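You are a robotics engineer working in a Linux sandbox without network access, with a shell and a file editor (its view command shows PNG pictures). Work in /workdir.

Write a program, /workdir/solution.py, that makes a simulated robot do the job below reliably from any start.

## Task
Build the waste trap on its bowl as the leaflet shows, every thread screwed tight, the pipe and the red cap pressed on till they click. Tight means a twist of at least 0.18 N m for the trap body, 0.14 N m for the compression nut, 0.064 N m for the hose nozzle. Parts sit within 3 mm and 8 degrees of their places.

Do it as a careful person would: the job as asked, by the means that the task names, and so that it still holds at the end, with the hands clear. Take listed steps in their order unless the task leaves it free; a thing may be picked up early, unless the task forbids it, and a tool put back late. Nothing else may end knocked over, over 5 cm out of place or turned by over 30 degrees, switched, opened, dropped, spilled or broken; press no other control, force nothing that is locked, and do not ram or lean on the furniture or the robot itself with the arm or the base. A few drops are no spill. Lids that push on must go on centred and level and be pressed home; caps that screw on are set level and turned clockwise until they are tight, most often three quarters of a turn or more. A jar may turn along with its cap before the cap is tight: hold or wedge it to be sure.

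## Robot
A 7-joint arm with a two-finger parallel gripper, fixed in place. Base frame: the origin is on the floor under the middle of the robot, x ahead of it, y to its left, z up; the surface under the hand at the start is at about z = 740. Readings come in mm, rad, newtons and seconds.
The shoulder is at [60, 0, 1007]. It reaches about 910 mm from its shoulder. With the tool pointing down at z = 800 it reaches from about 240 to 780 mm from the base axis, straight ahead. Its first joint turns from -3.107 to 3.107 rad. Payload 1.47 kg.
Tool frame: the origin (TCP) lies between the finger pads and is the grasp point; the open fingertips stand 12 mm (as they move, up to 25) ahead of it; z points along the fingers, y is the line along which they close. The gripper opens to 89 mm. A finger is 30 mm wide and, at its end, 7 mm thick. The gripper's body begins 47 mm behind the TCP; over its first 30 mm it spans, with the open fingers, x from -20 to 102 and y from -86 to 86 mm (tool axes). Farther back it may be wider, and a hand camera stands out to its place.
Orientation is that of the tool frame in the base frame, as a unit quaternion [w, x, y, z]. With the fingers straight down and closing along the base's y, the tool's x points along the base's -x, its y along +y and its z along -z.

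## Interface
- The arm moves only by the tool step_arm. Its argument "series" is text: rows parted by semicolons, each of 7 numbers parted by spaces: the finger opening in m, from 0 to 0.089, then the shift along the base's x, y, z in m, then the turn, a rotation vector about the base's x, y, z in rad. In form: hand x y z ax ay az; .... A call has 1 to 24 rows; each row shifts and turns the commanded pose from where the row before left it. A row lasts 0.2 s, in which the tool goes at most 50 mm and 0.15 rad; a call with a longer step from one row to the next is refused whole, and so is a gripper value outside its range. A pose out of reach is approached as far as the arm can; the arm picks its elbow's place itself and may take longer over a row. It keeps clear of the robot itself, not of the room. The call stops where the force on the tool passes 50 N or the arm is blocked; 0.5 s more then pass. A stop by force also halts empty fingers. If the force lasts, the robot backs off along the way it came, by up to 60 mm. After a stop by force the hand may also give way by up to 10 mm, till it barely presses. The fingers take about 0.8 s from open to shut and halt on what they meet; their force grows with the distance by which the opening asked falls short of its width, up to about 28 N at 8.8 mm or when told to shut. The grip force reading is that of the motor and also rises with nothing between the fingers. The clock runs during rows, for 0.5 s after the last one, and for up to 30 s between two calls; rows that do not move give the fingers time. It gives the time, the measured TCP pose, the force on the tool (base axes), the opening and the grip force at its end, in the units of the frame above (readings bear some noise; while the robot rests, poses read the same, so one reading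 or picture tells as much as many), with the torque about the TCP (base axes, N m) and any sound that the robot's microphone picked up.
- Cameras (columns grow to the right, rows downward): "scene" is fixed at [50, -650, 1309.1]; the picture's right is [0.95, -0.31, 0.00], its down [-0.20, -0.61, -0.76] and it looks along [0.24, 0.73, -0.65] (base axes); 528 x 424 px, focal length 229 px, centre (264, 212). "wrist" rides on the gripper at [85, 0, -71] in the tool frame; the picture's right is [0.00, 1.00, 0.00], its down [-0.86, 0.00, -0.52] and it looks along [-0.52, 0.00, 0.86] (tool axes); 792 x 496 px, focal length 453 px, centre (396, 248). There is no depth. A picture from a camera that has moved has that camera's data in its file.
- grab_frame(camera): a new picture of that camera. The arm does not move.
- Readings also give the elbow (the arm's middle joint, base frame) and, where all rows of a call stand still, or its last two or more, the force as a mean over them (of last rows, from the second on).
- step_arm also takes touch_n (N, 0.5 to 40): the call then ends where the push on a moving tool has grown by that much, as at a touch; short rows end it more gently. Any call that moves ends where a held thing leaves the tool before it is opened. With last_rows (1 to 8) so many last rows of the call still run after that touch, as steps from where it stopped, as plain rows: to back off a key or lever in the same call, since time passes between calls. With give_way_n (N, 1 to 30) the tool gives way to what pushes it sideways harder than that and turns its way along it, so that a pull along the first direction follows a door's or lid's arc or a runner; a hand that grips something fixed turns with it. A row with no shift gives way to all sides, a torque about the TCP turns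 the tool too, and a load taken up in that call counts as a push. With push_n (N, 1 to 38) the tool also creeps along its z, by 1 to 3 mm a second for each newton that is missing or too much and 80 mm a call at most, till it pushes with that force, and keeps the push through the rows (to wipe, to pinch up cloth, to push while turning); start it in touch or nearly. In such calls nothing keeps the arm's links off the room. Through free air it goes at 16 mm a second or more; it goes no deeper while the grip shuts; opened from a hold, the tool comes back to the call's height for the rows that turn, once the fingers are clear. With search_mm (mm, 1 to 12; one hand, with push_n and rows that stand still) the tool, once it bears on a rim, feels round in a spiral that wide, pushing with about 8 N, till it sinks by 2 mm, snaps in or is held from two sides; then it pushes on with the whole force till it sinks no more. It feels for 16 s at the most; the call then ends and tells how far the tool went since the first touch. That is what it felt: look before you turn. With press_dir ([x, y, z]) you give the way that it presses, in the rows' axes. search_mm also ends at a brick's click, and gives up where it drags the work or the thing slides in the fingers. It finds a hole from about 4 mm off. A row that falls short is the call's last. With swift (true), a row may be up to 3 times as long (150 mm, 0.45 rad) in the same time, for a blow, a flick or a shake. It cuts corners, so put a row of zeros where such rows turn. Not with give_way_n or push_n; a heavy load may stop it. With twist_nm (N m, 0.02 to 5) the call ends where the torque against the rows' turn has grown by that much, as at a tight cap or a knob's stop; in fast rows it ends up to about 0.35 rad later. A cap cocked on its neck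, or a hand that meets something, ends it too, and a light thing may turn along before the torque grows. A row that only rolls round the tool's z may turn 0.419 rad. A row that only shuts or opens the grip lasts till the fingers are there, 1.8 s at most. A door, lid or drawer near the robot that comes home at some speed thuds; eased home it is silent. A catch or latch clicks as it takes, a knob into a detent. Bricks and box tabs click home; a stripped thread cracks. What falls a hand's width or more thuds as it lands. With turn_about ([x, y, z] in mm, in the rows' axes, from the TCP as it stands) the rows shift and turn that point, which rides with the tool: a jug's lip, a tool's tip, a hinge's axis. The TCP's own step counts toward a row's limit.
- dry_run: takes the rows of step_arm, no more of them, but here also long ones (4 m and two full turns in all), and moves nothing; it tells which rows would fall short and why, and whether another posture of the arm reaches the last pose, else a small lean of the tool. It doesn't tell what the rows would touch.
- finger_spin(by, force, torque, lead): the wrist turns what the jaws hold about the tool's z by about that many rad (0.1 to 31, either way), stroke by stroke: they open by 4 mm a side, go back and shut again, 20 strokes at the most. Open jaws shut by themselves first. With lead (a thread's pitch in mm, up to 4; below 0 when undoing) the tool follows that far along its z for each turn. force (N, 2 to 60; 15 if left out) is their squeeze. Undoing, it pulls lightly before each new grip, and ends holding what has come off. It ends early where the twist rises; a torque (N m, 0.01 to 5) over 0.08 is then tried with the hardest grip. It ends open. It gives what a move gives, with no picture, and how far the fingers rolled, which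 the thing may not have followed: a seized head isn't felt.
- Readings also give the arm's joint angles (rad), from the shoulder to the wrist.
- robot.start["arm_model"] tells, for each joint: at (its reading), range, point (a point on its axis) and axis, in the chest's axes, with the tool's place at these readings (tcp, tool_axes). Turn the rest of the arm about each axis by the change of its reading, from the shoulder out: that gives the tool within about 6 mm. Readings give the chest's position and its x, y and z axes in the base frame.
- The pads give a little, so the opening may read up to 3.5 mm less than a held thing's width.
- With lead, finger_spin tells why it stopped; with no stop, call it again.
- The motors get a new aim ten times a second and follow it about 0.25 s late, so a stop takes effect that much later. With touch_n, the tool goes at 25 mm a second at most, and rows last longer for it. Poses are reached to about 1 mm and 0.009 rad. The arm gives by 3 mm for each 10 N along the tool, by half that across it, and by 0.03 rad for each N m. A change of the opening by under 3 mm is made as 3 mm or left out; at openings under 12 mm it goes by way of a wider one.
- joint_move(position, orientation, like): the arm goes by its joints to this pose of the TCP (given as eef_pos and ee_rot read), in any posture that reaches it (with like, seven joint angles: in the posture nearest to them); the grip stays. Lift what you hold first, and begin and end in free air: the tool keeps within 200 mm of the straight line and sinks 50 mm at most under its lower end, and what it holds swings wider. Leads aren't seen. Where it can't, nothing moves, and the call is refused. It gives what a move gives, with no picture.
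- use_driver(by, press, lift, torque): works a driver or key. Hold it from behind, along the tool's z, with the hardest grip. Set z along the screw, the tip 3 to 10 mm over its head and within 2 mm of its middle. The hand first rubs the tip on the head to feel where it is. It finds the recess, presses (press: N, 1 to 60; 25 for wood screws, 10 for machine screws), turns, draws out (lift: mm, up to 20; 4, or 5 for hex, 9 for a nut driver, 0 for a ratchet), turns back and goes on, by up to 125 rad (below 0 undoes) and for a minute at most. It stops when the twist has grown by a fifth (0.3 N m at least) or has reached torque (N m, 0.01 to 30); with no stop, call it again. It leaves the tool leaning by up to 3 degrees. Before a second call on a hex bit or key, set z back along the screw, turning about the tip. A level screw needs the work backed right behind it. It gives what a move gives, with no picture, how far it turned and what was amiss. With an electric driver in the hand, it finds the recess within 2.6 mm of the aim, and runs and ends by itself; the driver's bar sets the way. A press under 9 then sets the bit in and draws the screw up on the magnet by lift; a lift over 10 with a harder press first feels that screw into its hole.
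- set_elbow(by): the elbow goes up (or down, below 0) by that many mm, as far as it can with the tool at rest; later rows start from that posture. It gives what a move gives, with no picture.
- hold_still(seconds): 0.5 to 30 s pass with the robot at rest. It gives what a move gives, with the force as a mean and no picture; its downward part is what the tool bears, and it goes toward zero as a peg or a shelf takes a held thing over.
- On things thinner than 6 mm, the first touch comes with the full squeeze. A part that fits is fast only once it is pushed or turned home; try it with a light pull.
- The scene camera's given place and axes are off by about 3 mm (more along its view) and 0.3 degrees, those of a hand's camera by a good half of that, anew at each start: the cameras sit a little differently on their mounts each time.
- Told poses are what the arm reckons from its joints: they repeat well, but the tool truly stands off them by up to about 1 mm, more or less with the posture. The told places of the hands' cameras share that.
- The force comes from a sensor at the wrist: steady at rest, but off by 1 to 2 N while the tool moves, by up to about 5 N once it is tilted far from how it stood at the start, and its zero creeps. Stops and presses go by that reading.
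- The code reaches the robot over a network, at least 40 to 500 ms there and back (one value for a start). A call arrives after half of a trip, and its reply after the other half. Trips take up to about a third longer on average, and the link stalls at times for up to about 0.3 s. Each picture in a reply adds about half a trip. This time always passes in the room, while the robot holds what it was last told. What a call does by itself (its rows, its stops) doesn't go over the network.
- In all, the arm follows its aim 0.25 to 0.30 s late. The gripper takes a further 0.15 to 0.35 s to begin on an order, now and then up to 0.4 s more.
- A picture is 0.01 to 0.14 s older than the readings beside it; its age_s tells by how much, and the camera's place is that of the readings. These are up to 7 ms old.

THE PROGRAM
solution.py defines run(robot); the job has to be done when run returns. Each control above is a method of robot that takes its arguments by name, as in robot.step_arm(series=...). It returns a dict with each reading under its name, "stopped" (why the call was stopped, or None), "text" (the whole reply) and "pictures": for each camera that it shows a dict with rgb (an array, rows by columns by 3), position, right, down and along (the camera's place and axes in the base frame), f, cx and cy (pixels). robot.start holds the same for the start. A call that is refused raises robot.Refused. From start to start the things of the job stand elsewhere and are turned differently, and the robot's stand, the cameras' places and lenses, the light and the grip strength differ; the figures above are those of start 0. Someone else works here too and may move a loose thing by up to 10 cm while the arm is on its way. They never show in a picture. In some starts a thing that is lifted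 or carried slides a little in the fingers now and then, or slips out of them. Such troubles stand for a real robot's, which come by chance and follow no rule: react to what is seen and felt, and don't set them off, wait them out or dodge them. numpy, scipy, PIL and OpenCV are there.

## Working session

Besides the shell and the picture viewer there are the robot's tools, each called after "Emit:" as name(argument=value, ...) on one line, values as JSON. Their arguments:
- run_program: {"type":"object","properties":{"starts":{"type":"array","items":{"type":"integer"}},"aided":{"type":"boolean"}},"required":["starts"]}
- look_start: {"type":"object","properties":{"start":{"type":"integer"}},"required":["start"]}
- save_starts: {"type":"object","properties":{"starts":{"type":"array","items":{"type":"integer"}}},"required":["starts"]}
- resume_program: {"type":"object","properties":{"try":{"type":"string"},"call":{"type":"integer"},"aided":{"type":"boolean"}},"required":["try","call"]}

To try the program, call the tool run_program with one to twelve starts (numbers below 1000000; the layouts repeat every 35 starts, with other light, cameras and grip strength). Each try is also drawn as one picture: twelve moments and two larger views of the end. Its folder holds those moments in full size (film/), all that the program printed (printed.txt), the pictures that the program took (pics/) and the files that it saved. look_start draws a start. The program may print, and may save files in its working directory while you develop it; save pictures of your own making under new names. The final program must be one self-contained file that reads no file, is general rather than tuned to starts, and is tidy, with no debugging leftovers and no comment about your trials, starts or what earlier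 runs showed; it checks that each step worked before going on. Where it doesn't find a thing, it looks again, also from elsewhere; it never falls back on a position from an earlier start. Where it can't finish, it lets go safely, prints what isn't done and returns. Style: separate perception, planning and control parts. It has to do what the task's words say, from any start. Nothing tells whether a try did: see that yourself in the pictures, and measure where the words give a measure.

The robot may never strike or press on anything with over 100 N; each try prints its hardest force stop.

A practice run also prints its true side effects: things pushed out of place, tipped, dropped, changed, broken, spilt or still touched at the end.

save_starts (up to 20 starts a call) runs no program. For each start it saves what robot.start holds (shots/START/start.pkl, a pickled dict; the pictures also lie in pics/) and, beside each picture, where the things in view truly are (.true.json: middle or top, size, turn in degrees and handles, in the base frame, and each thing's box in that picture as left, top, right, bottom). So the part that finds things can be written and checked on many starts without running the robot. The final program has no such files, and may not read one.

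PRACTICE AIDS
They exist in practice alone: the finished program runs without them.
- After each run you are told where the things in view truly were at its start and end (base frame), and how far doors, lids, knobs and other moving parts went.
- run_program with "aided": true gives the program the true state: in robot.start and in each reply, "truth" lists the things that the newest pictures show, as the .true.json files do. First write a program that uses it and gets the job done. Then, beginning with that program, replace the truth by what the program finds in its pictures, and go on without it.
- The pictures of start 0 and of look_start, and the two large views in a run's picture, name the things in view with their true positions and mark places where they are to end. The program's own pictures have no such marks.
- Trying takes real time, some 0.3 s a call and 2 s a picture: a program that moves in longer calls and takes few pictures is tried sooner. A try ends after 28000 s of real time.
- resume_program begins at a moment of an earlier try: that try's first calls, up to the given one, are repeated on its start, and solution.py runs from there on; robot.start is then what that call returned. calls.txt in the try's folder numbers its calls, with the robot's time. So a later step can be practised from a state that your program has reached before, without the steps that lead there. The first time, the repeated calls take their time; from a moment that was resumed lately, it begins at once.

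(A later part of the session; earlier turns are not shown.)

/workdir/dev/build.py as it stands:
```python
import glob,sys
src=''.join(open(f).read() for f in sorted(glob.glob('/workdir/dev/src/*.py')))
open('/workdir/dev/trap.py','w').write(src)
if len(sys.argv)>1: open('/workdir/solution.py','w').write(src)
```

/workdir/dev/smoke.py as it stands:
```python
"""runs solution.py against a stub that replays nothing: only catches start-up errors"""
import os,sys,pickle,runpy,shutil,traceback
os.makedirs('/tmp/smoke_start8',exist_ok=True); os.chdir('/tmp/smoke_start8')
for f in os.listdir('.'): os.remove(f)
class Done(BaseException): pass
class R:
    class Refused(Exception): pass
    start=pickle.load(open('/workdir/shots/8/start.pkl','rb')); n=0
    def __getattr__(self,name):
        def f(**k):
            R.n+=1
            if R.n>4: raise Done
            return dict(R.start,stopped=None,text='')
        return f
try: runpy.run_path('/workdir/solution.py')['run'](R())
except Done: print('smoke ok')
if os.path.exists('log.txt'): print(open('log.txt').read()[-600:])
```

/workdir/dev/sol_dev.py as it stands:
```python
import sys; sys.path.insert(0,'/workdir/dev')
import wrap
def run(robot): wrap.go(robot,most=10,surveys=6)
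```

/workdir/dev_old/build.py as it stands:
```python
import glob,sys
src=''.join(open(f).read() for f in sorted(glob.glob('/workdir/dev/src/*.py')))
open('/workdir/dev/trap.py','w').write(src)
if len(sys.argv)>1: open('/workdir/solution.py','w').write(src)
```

```bash
cd /workdir && sed -i 's/most=10,surveys=6/most=30,surveys=9/' dev/sol_dev.py && cp dev/sol_dev.py solution.py && python3 dev/smoke.py | head -1
```

```text
smoke ok
```

Emit:
run_program(starts=[342,344,345,346,347,348,349,350,351,352,353,354], aided=true)

```text
start 342: the program ran to its end; ended at 1199 s after 612 calls; force stops 0; side effects: none; picture: runs/079_start342/film.png
truly, at the start (base frame, mm): trap bowl stand middle [417.0, 386.0, 770.0], turned 115.0 degrees; sealing ring middle [244.0, 525.0, 768.0], turned -34.0 degrees; compression washer middle [161.0, 581.0, 769.0], turned -34.0 degrees; flat washer middle [621.0, 102.0, 768.0], turned -39.0 degrees; trap body middle [372.0, 569.0, 785.0], turned -4.0 degrees; compression nut middle [94.0, 538.0, 760.0], turned 136.0 degrees; inlet pipe middle [737.0, 155.0, 764.0], turned 65.0 degrees; hose nozzle middle [630.0, 227.0, 769.0], turned 35.0 degrees; blanking cap middle [472.0, 269.0, 746.0], turned -88.0 degrees; trap parts board middle [242.0, 611.0, 754.0], turned -34.0 degrees
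truly, at the end (base frame, mm): trap bowl stand middle [418.0, 388.0, 770.0], turned 112.0 degrees; flat washer middle [419.0, 388.0, 912.0], turned 8.0 degrees; trap body middle [406.0, 383.0, 825.0], turned 112.0 degrees; compression nut middle [418.0, 388.0, 857.0], turned 71.0 degrees; inlet pipe middle [428.0, 365.0, 875.0], turned 112.0 degrees; hose nozzle middle [444.0, 327.0, 908.0], turned 120.0 degrees; blanking cap middle [444.0, 327.0, 921.0], turned 64.0 degrees; trap leaflet middle [662.0, 577.0, 873.0], turned -45.0 degrees; inlet parts board middle [619.0, 194.0, 759.0], turned -39.0 degrees; trap parts board middle [242.0, 611.0, 754.0], turned -34.0 degrees
red cap: the fingers missed it
The trap is built.

start 344: the program ran to its end; ended at 1183 s after 581 calls; force stops 0; side effects: none; picture: runs/079_start344/film.png
truly, at the start (base frame, mm): trap bowl stand middle [309.0, 356.0, 770.0], turned -152.0 degrees; sealing ring middle [127.0, 512.0, 768.0], turned -48.0 degrees; compression washer middle [60.0, 586.0, 769.0], turned -48.0 degrees; flat washer middle [539.0, 100.0, 768.0], turned -45.0 degrees; trap body middle [285.0, 479.0, 767.0], turned 154.0 degrees; compression nut middle [100.0, 723.0, 758.0], turned 66.0 degrees; inlet pipe middle [615.0, 182.0, 779.0], turned 177.0 degrees; hose nozzle middle [626.0, 85.0, 757.0], turned -87.0 degrees; blanking cap middle [513.0, 73.0, 758.0], turned -59.0 degrees; trap parts board middle [145.0, 596.0, 754.0], turned -48.0 degrees; trap leaflet middle [529.0, 602.0, 873.0], turned -45.0 degrees
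truly, at the end (base frame, mm): trap bowl stand middle [308.0, 355.0, 770.0], turned -162.0 degrees; flat washer middle [308.0, 356.0, 912.0], turned 0.0 degrees; trap body middle [312.0, 343.0, 825.0], turned -162.0 degrees; compression nut middle [308.0, 355.0, 858.0], turned -131.0 degrees; inlet pipe middle [331.0, 363.0, 875.0], turned -162.0 degrees; hose nozzle middle [371.0, 376.0, 908.0], turned -44.0 degrees; blanking cap middle [371.0, 376.0, 921.0], turned -58.0 degrees; trap leaflet middle [529.0, 602.0, 873.0], turned -45.0 degrees; inlet parts board middle [546.0, 192.0, 759.0], turned -45.0 degrees; trap parts board middle [145.0, 596.0, 754.0], turned -48.0 degrees
hose nozzle: it is no longer where it was
The trap is built.

start 345: the program ran to its end; ended at 1389 s after 537 calls; force stops 0; side effects: none; picture: runs/079_start345/film.png
truly, at the start (base frame, mm): trap bowl stand middle [328.0, 487.0, 770.0], turned 63.0 degrees; sealing ring middle [111.0, 611.0, 768.0], turned -56.0 degrees; compression washer middle [56.0, 694.0, 769.0], turned -56.0 degrees; flat washer middle [547.0, 169.0, 768.0], turned -41.0 degrees; trap body middle [227.0, 652.0, 787.0], turned 27.0 degrees; compression nut middle [262.0, 780.0, 758.0], turned 43.0 degrees; inlet pipe middle [577.0, 315.0, 771.0], turned 91.0 degrees; hose nozzle middle [636.0, 165.0, 757.0], turned 132.0 degrees; blanking cap middle [485.0, 147.0, 758.0], turned 152.0 degrees
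truly, at the end (base frame, mm): trap bowl stand middle [327.0, 486.0, 770.0], turned 59.0 degrees; flat washer middle [327.0, 487.0, 912.0], turned 5.0 degrees; trap body middle [316.0, 493.0, 825.0], turned 59.0 degrees; compression nut middle [327.0, 486.0, 858.0], turned 22.0 degrees; inlet pipe middle [315.0, 464.0, 875.0], turned 61.0 degrees; hose nozzle middle [296.0, 428.0, 908.0], turned -117.0 degrees; blanking cap middle [296.0, 428.0, 921.0], turned -113.0 degrees; trap leaflet middle [626.0, 616.0, 873.0], turned -44.0 degrees; inlet parts board middle [548.0, 261.0, 759.0], turned -41.0 degrees; trap parts board middle [142.0, 691.0, 754.0], turned -56.0 degrees
trap body: the fingers missed it
The trap is built.

start 346: the program ran to its end; ended at 1156 s after 590 calls; force stops 0; side effects: none; picture: runs/079_start346/film.png
truly, at the start (base frame, mm): trap bowl stand middle [340.0, 394.0, 770.0], turned -121.0 degrees; flat washer middle [535.0, 125.0, 768.0], turned -53.0 degrees; trap body middle [262.0, 546.0, 787.0], turned -31.0 degrees; compression nut middle [116.0, 691.0, 758.0], turned -3.0 degrees; inlet pipe middle [598.0, 222.0, 779.0], turned 93.0 degrees; hose nozzle middle [629.0, 142.0, 769.0], turned 159.0 degrees; blanking cap middle [391.0, 132.0, 746.0], turned -38.0 degrees; inlet parts board middle [555.0, 215.0, 759.0], turned -53.0 degrees; trap leaflet middle [576.0, 591.0, 873.0], turned -47.0 degrees; trap parts board middle [176.0, 581.0, 754.0], turned -55.0 degrees
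truly, at the end (base frame, mm): trap bowl stand middle [339.0, 394.0, 770.0], turned -129.0 degrees; flat washer middle [339.0, 394.0, 912.0], turned -20.0 degrees; trap body middle [349.0, 385.0, 825.0], turned -130.0 degrees; compression nut middle [339.0, 394.0, 858.0], turned -71.0 degrees; inlet pipe middle [355.0, 413.0, 875.0], turned -130.0 degrees; hose nozzle middle [381.0, 444.0, 908.0], turned 159.0 degrees; blanking cap middle [381.0, 444.0, 921.0], turned -81.0 degrees; trap parts board middle [176.0, 581.0, 754.0], turned -55.0 degrees; trap leaflet middle [576.0, 591.0, 873.0], turned -47.0 degrees; inlet parts board middle [555.0, 215.0, 759.0], turned -53.0 degrees
hose nozzle: it is no longer where it was
red cap: it has left the fingers
The trap is built.

start 347: the program ran to its end; ended at 1307 s after 645 calls; force stops 0; side effects: none; picture: runs/079_start347/film.png
truly, at the start (base frame, mm): trap bowl stand middle [380.0, 395.0, 770.0], turned -64.0 degrees; sealing ring middle [188.0, 478.0, 768.0], turned -26.0 degrees; compression washer middle [98.0, 523.0, 769.0], turned -26.0 degrees; flat washer middle [556.0, 102.0, 768.0], turned -51.0 degrees; trap body middle [388.0, 597.0, 767.0], turned -108.0 degrees; compression nut middle [104.0, 655.0, 761.0], turned -156.0 degrees; inlet pipe middle [689.0, 222.0, 768.0], turned -31.0 degrees; hose nozzle middle [512.0, 156.0, 769.0], turned -51.0 degrees; blanking cap middle [560.0, 300.0, 758.0], turned -82.0 degrees; inlet parts board middle [573.0, 192.0, 759.0], turned -51.0 degrees
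truly, at the end (base frame, mm): trap bowl stand middle [380.0, 394.0, 770.0], turned -65.0 degrees; flat washer middle [380.0, 394.0, 912.0], turned -16.0 degrees; trap body middle [392.0, 400.0, 825.0], turned -64.0 degrees; compression nut middle [380.0, 394.0, 858.0], turned 141.0 degrees; inlet pipe middle [370.0, 417.0, 875.0], turned -65.0 degrees; hose nozzle middle [352.0, 454.0, 908.0], turned 31.0 degrees; blanking cap middle [352.0, 454.0, 921.0], turned -102.0 degrees; trap leaflet middle [591.0, 570.0, 873.0], turned -46.0 degrees; trap parts board middle [174.0, 564.0, 754.0], turned -26.0 degrees; inlet parts board middle [573.0, 192.0, 759.0], turned -51.0 degrees
compression nut: it is no longer where it was
The trap is built.

start 348: the program ran to its end; ended at 1264 s after 522 calls; force stops 0; side effects: none; picture: runs/079_start348/film.png
truly, at the start (base frame, mm): trap bowl stand middle [548.0, -13.0, 770.0], turned 110.0 degrees; sealing ring middle [548.0, 202.0, 768.0], turned -85.0 degrees; compression washer middle [538.0, 302.0, 769.0], turned -85.0 degrees; flat washer middle [582.0, -418.0, 768.0], turned -68.0 degrees; trap body middle [747.0, 161.0, 787.0], turned -110.0 degrees; compression nut middle [699.0, 391.0, 758.0], turned 169.0 degrees; inlet pipe middle [692.0, -253.0, 771.0], turned 15.0 degrees; hose nozzle middle [555.0, -353.0, 769.0], turned -68.0 degrees; blanking cap middle [507.0, -415.0, 758.0], turned 65.0 degrees
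truly, at the end (base frame, mm): trap bowl stand middle [547.0, -13.0, 770.0], turned 105.0 degrees; flat washer middle [547.0, -12.0, 912.0], turned -20.0 degrees; trap body middle [535.0, -16.0, 825.0], turned 105.0 degrees; compression nut middle [547.0, -13.0, 858.0], turned 120.0 degrees; inlet pipe middle [554.0, -37.0, 875.0], turned 107.0 degrees; hose nozzle middle [566.0, -76.0, 908.0], turned -82.0 degrees; blanking cap middle [566.0, -76.0, 921.0], turned -178.0 degrees; trap parts board middle [613.0, 258.0, 754.0], turned -85.0 degrees; trap leaflet middle [924.0, -28.0, 873.0], turned -91.0 degrees; inlet parts board middle [623.0, -336.0, 759.0], turned -68.0 degrees
The trap is built.

start 349: the program ran to its end; ended at 1425 s after 669 calls; force stops 0; side effects: none; picture: runs/079_start349/film.png
truly, at the start (base frame, mm): trap bowl stand middle [356.0, 317.0, 770.0], turned -146.0 degrees; sealing ring middle [89.0, 431.0, 768.0], turned -45.0 degrees; compression washer middle [18.0, 502.0, 769.0], turned -45.0 degrees; flat washer middle [588.0, 39.0, 768.0], turned -27.0 degrees; trap body middle [227.0, 542.0, 787.0], turned -88.0 degrees; compression nut middle [93.0, 614.0, 761.0], turned 75.0 degrees; inlet pipe middle [667.0, 103.0, 768.0], turned 5.0 degrees; hose nozzle middle [526.0, 70.0, 769.0], turned -27.0 degrees; blanking cap middle [482.0, 25.0, 758.0], turned 65.0 degrees; trap parts board middle [103.0, 516.0, 754.0], turned -45.0 degrees
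truly, at the end (base frame, mm): trap bowl stand middle [354.0, 316.0, 770.0], turned -152.0 degrees; flat washer middle [354.0, 315.0, 912.0], turned 5.0 degrees; trap body middle [359.0, 304.0, 825.0], turned -155.0 degrees; compression nut middle [354.0, 316.0, 858.0], turned 29.0 degrees; inlet pipe middle [376.0, 328.0, 875.0], turned -151.0 degrees; hose nozzle middle [412.0, 348.0, 908.0], turned 10.0 degrees; blanking cap middle [412.0, 348.0, 921.0], turned 22.0 degrees; trap leaflet middle [561.0, 541.0, 873.0], turned -45.0 degrees; inlet parts board middle [566.0, 128.0, 759.0], turned -27.0 degrees; trap parts board middle [103.0, 517.0, 754.0], turned -45.0 degrees
sealing ring: it has left the fingers
trap body: it does not face as it should
inlet pipe: the trap is out of reach in this grasp
The trap is built.

start 350: the program ran to its end; ended at 1092 s after 567 calls; force stops 0; side effects: none; picture: runs/079_start350/film.png
truly, at the start (base frame, mm): trap bowl stand middle [456.0, 130.0, 770.0], turned -100.0 degrees; sealing ring middle [410.0, 399.0, 768.0], turned -92.0 degrees; compression washer middle [413.0, 499.0, 769.0], turned -92.0 degrees; flat washer middle [368.0, -193.0, 768.0], turned -92.0 degrees; trap body middle [534.0, 259.0, 767.0], turned 110.0 degrees; compression nut middle [612.0, 507.0, 761.0], turned 163.0 degrees; inlet pipe middle [505.0, -147.0, 797.0], turned -92.0 degrees; hose nozzle middle [437.0, -243.0, 769.0], turned -80.0 degrees; blanking cap middle [400.0, -81.0, 758.0], turned -11.0 degrees; trap parts board middle [482.0, 447.0, 754.0], turned -92.0 degrees
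truly, at the end (base frame, mm): trap bowl stand middle [454.0, 132.0, 770.0], turned -105.0 degrees; flat washer middle [454.0, 132.0, 912.0], turned -52.0 degrees; trap body middle [467.0, 128.0, 825.0], turned -105.0 degrees; compression nut middle [454.0, 132.0, 858.0], turned 120.0 degrees; inlet pipe middle [460.0, 156.0, 875.0], turned -103.0 degrees; hose nozzle middle [469.0, 196.0, 908.0], turned 23.0 degrees; blanking cap middle [469.0, 196.0, 921.0], turned -3.0 degrees; trap leaflet middle [766.0, 185.0, 873.0], turned -88.0 degrees; inlet parts board middle [441.0, -136.0, 759.0], turned -92.0 degrees; trap parts board middle [482.0, 447.0, 754.0], turned -92.0 degrees
The trap is built.

start 351: the program ran to its end; ended at 1276 s after 575 calls; force stops 0; side effects: none; picture: runs/079_start351/film.png
truly, at the start (base frame, mm): trap bowl stand middle [403.0, 407.0, 770.0], turned -148.0 degrees; sealing ring middle [222.0, 529.0, 768.0], turned -51.0 degrees; compression washer middle [160.0, 607.0, 769.0], turned -51.0 degrees; flat washer middle [633.0, 172.0, 768.0], turned -35.0 degrees; trap body middle [277.0, 647.0, 787.0], turned -78.0 degrees; compression nut middle [232.0, 737.0, 761.0], turned -51.0 degrees; inlet pipe middle [732.0, 217.0, 764.0], turned 83.0 degrees; hose nozzle middle [599.0, 234.0, 769.0], turned 163.0 degrees; blanking cap middle [618.0, 332.0, 758.0], turned -55.0 degrees; trap parts board middle [246.0, 612.0, 754.0], turned -51.0 degrees
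truly, at the end (base frame, mm): trap bowl stand middle [402.0, 407.0, 770.0], turned -154.0 degrees; flat washer middle [402.0, 407.0, 912.0], turned 0.0 degrees; trap body middle [408.0, 395.0, 825.0], turned -154.0 degrees; compression nut middle [402.0, 407.0, 858.0], turned -106.0 degrees; inlet pipe middle [424.0, 418.0, 875.0], turned -154.0 degrees; hose nozzle middle [461.0, 436.0, 908.0], turned -173.0 degrees; blanking cap middle [461.0, 436.0, 921.0], turned -100.0 degrees; trap parts board middle [245.0, 612.0, 754.0], turned -51.0 degrees; inlet parts board middle [624.0, 264.0, 759.0], turned -35.0 degrees; trap leaflet middle [636.0, 652.0, 873.0], turned -46.0 degrees
The trap is built.

start 352: the program ran to its end; ended at 1484 s after 727 calls; force stops 0; side effects: none; picture: runs/079_start352/film.png
truly, at the start (base frame, mm): trap bowl stand middle [391.0, 522.0, 770.0], turned 18.0 degrees; sealing ring middle [176.0, 644.0, 768.0], turned -43.0 degrees; compression washer middle [103.0, 712.0, 769.0], turned -43.0 degrees; flat washer middle [580.0, 177.0, 768.0], turned -40.0 degrees; trap body middle [286.0, 671.0, 787.0], turned -177.0 degrees; compression nut middle [203.0, 751.0, 761.0], turned 63.0 degrees; inlet pipe middle [639.0, 263.0, 784.0], turned 126.0 degrees; hose nozzle middle [533.0, 238.0, 769.0], turned 88.0 degrees; blanking cap middle [634.0, 451.0, 746.0], turned 5.0 degrees; inlet parts board middle [580.0, 269.0, 759.0], turned -40.0 degrees
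truly, at the end (base frame, mm): trap bowl stand middle [390.0, 521.0, 770.0], turned 12.0 degrees; flat washer middle [390.0, 521.0, 912.0], turned -4.0 degrees; trap body middle [388.0, 534.0, 825.0], turned 11.0 degrees; compression nut middle [390.0, 521.0, 858.0], turned 38.0 degrees; inlet pipe middle [366.0, 516.0, 875.0], turned 11.0 degrees; hose nozzle middle [325.0, 509.0, 908.0], turned 89.0 degrees; blanking cap middle [325.0, 509.0, 921.0], turned 175.0 degrees; trap leaflet middle [649.0, 660.0, 873.0], turned -47.0 degrees; inlet parts board middle [580.0, 269.0, 759.0], turned -40.0 degrees; trap parts board middle [187.0, 729.0, 754.0], turned -43.0 degrees
sealing ring: it has left the fingers
red cap: it has left the fingers
The trap is built.

start 353: the program ran to its end; ended at 1735 s after 715 calls; force stops 0; side effects: none; picture: runs/079_start353/film.png
truly, at the start (base frame, mm): trap bowl stand middle [376.0, 474.0, 770.0], turned 138.0 degrees; sealing ring middle [171.0, 603.0, 768.0], turned -53.0 degrees; compression washer middle [110.0, 682.0, 769.0], turned -53.0 degrees; flat washer middle [607.0, 219.0, 768.0], turned -34.0 degrees; trap body middle [310.0, 670.0, 787.0], turned -179.0 degrees; compression nut middle [217.0, 775.0, 761.0], turned -132.0 degrees; inlet pipe middle [585.0, 356.0, 771.0], turned 104.0 degrees; hose nozzle middle [731.0, 211.0, 752.0], turned 61.0 degrees; blanking cap middle [532.0, 188.0, 758.0], turned -20.0 degrees; inlet parts board middle [596.0, 310.0, 759.0], turned -34.0 degrees
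truly, at the end (base frame, mm): trap bowl stand middle [375.0, 472.0, 770.0], turned 130.0 degrees; sealing ring middle [374.0, 473.0, 788.0], turned -76.0 degrees; flat washer middle [376.0, 472.0, 912.0], turned 13.0 degrees; trap body middle [364.0, 465.0, 825.0], turned 126.0 degrees; compression nut middle [375.0, 472.0, 858.0], turned 157.0 degrees; inlet pipe middle [390.0, 453.0, 875.0], turned 129.0 degrees; hose nozzle middle [416.0, 421.0, 908.0], turned -82.0 degrees; blanking cap middle [416.0, 421.0, 921.0], turned 66.0 degrees; trap parts board middle [196.0, 685.0, 754.0], turned -52.0 degrees; trap leaflet middle [592.0, 710.0, 873.0], turned -43.0 degrees; inlet parts board middle [596.0, 310.0, 759.0], turned -34.0 degrees
trap body: it is no longer where it was
trap body: it does not face as it should
The trap is built.

start 354: the program ran to its end; ended at 1383 s after 611 calls; force stops 0; side effects: none; picture: runs/079_start354/film.png
truly, at the start (base frame, mm): trap bowl stand middle [270.0, 395.0, 770.0], turned -122.0 degrees; sealing ring middle [94.0, 559.0, 768.0], turned -40.0 degrees; compression washer middle [18.0, 624.0, 769.0], turned -40.0 degrees; flat washer middle [492.0, 164.0, 768.0], turned -44.0 degrees; trap body middle [230.0, 702.0, 787.0], turned -116.0 degrees; compression nut middle [22.0, 746.0, 758.0], turned -62.0 degrees; inlet pipe middle [536.0, 340.0, 771.0], turned 164.0 degrees; hose nozzle middle [570.0, 218.0, 769.0], turned -82.0 degrees; blanking cap middle [338.0, 243.0, 758.0], turned 104.0 degrees; inlet parts board middle [497.0, 256.0, 759.0], turned -44.0 degrees
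truly, at the end (base frame, mm): trap bowl stand middle [270.0, 396.0, 770.0], turned -123.0 degrees; flat washer middle [271.0, 397.0, 912.0], turned -9.0 degrees; trap body middle [281.0, 389.0, 825.0], turned -123.0 degrees; compression nut middle [270.0, 396.0, 858.0], turned 177.0 degrees; inlet pipe middle [284.0, 417.0, 875.0], turned -124.0 degrees; hose nozzle middle [307.0, 451.0, 908.0], turned -9.0 degrees; blanking cap middle [307.0, 451.0, 921.0], turned 92.0 degrees; inlet parts board middle [497.0, 256.0, 759.0], turned -44.0 degrees; trap leaflet middle [519.0, 650.0, 873.0], turned -45.0 degrees; trap parts board middle [101.0, 645.0, 754.0], turned -40.0 degrees
truly, parts that move: worktop joint sample thumb wheel turns from 0 (shut) to 1080 (open) degrees: 0 at the start, 0 to 0 on the way, 0 at the end
hose nozzle: it is no longer where it was
The trap is built.
```

```bash
cd /workdir && python3 dev/build.py x && cp solution.py dev/cand_080.py; python3 dev/sum.py 079; cat dev/yw.py; python3 dev/yw.py 079;  python3 dev/yw.py 078; grep -n "overrun" dev/src/*
```

```text
342 |ring sv h |body h +++ |comp h |nut h +++ |pipe put h *snap P26 |nozz h +++ |cap put put [496:the fingers missed it] h *snap P25 |flat h END t=1199 cpu=129
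344 |ring sv h |body put h +++ |comp h |nut put h -+++ |pipe h *snap P16 |nozz [400:it is no longer where ] h +++ |cap h *snap P22 |flat h END t=1183 cpu=134
345 |ring sv h |body [101:the fingers missed it] h +++ |comp h |nut put h +++ |pipe h *snap P32 |nozz h +++ |cap h *snap P23 |flat h END t=1389 cpu=125
346 |ring sv h |body h ++ -+ |comp h |nut put h +++ |pipe h *snap P30 |nozz [385:it is no longer where ] h +++ |cap put [477:it has left the finger] h *snap P22 |flat h END t=1156 cpu=128
347 |ring sv h |body put put h +++ |comp h |nut [267:it is no longer where ] h +++ |pipe put h rg *snap P24 |nozz h +++ |cap h *snap P20 |flat h END t=1307 cpu=166
348 |ring sv h |body h +++ |comp h |nut put h +++ |pipe h *snap P18 |nozz h +++ |cap h *snap P13 |flat h END t=1264 cpu=120
349 |ring sv [54:it has left the finger] h |body h +++ rg put h +++ |comp h |nut h +++ |pipe h [407:the trap is out of rea] put h rg *snap P17 |nozz h +++ |cap h *snap P18 |flat h END t=1425 cpu=146
350 |ring sv h |body put h +++ |comp h |nut put h + -+ |pipe h rg *snap P17 |nozz h + -+ |cap h *snap P25 |flat h END t=1092 cpu=127
351 |ring sv h P12 |body h +++ |comp h |nut put h +++ |pipe put h *snap P17 |nozz h +++ |cap h *snap P16 |flat h END t=1276 cpu=120
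352 |ring sv h [62:it has left the finger] |body put h +++ |comp h |nut put h +++ |pipe h rg rg rg *snap P18 |nozz h +++ |cap put put [552:it has left the finger] put put h *snap P21 |flat h END t=1483 cpu=159
353 |ring sv h |body [93:it is no longer where ] h +++ rg put h +++ |comp h |nut put h +++ |pipe h rg *snap P24 |nozz put put h +++ |cap h *snap P21 |flat h END t=1735 cpu=153
354 |ring sv h P14 |body put h +++ |comp h |nut put h +++ |pipe h rg *snap P23 |nozz [447:it is no longer where ] h +++ |cap h *snap P11 |flat h END t=1383 cpu=131
"""true relative yaws after each part: stand, body-stand, nut-body, pipe-stand, nozzle-pipe"""
import pickle,glob,sys
W=lambda a:(a+180)%360-180
for dd in sorted(glob.glob(f'/workdir/runs/{sys.argv[1]}_start*'),key=lambda d:int(d.split('start')[1])):
    rows=[];last=None
    def row(d,n):
        y=lambda k:d[k]['yaw'] if k in d else 0
        s=y('trap bowl stand'); return (s,W(y('trap body')-s) if n>=2 else None,W(y('compression nut')-y('trap body')) if n>=4 else None,W(y('inlet pipe')-s) if n>=5 else None,W(y('hose nozzle')-y('inlet pipe')) if n>=6 else None)
    for f in sorted(glob.glob(dd+'/p*.pk')):
        r=pickle.load(open(f,'rb')); d=r['truth']; n=len(r['state']['built'])
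        if n!=last and last is not None: rows.append(row(pd,n))
        last=n; pd=d
    rows.append(row(pd,n+1))
    print(dd.split('start')[1],' | '.join(k+' '+' '.join(f'{r[i]:.0f}' for r in (rows if i else rows[:1]+rows[-1:]) if r[i] is not None) for i,k in enumerate(('stand','body','nut','pipe','nozzle'))))
342 stand 115 112 | body 5 5 0 0 0 0 0 | nut -41 -41 -41 -41 -41 | pipe 0 0 0 0 | nozzle 7 7 8
344 stand -152 -162 | body 5 5 0 0 0 0 0 | nut 30 30 31 31 31 | pipe 0 0 0 0 | nozzle 118 118 118
345 stand 63 59 | body 5 5 0 0 0 0 0 | nut -37 -37 -37 -37 -37 | pipe 2 2 2 2 | nozzle -178 -178 -178
346 stand -121 -129 | body 4 4 -1 -1 -1 -1 -1 | nut 58 59 59 59 59 | pipe -1 -1 -1 -1 | nozzle -71 -71 -71
347 stand -64 -65 | body 5 5 2 2 1 1 1 | nut -155 -155 -155 -155 -155 | pipe 1 0 0 0 | nozzle 96 96 96
348 stand 110 105 | body 5 5 -1 0 0 0 0 | nut 16 15 15 15 15 | pipe 2 2 2 2 | nozzle 171 171 171
349 stand -146 -152 | body 1 1 -3 -3 -3 -3 -3 | nut -177 -177 -176 -176 -176 | pipe 1 1 1 1 | nozzle 161 161 161
350 stand -100 -105 | body 6 6 0 0 0 0 0 | nut -136 -136 -135 -135 -135 | pipe 2 2 2 2 | nozzle 126 126 126
351 stand -148 -154 | body 6 6 0 0 -1 0 0 | nut 48 48 49 48 48 | pipe 0 0 0 0 | nozzle -19 -19 -19
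352 stand 18 12 | body 5 5 0 0 -1 -1 -1 | nut 27 27 27 27 27 | pipe -1 -2 -1 -1 | nozzle 79 78 78
353 stand 138 130 | body 3 4 -3 -3 -4 -4 -4 | nut 31 31 31 31 31 | pipe -1 -1 -1 -1 | nozzle 150 150 149
354 stand -122 -123 | body 5 5 0 0 0 0 0 | nut -60 -60 -60 -60 -60 | pipe -1 -1 -1 -1 | nozzle 115 115 115
332 stand -96 -97 | body 5 5 1 1 1 1 1 | nut -34 -34 -34 -33 -33 | pipe -1 -1 -1 -1 | nozzle 133 133 133
333 stand 43 39 | body 5 5 1 1 1 1 1 | nut -89 -89 -88 -88 -88 | pipe 1 1 1 1 | nozzle -166 -166 -166
334 stand 64 63 | body 6 6 1 1 2 2 2 | nut 140 140 140 140 140 | pipe -1 -1 -1 -1 | nozzle 153 153 153
335 stand -133 -135 | body 5 5 0 0 0 0 1 | nut -110 -110 -110 -110 -110 | pipe 1 1 1 1 | nozzle -160 -159 -159
336 stand -105 -109 | body 5 5 0 0 1 1 1 | nut 161 162 161 161 161 | pipe 2 2 2 2 | nozzle 86 86 86
337 stand -86 -85 | body 7 7 2 4 2 3 3 | nut -67 -68 -67 -68 -68 | pipe -1 -2 -2 -2 | nozzle 135 135 135
338 stand -158 -171 | body 7 7 -1 -1 -1 0 0 | nut -79 -79 -78 -79 -79 | pipe -1 0 0 0 | nozzle 128 128 128
339 stand 81 81 | body 6 6 2 2 2 2 2 | nut 99 99 99 99 99 | pipe -2 -2 -2 -2 | nozzle 55 55 55
340 stand -146 -152 | body 5 5 0 0 0 0 2 | nut -143 -143 -143 -143 -143 | pipe 2 2 2 4 | nozzle -110 -110 -110
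341 stand -67 -72 | body 3 3 -3 -3 -3 -3 -3 | nut 17 17 17 17 17 | pipe 2 2 2 2 | nozzle -162 -162 -162
342 stand 115 110 | body 4 4 -1 -1 0 0 0 | nut -23 -23 -23 -23 -23 | pipe 6 7 7 7 | nozzle 3 3 3
343 stand 154 144 | body 4 4 0 0 1 1 1 | nut 178 178 178 178 178 | pipe 1 2 2 2 | nozzle 30 30 30
dev/src/40_plan.py:170:        self.overrun = deg(5)   # how far past the yaw at which it was set on the trap body comes tight
dev/src/40_plan.py:382:        yaws = np.array([part.lead_in + self.overrun]) if part is TRAP else deg(np.arange(-180, 180, 15))
dev/src/60_job.py:322:                self.planner.overrun -= np.clip(miss.yaw - part.lead_in, -deg(6), deg(6)) / 2
```

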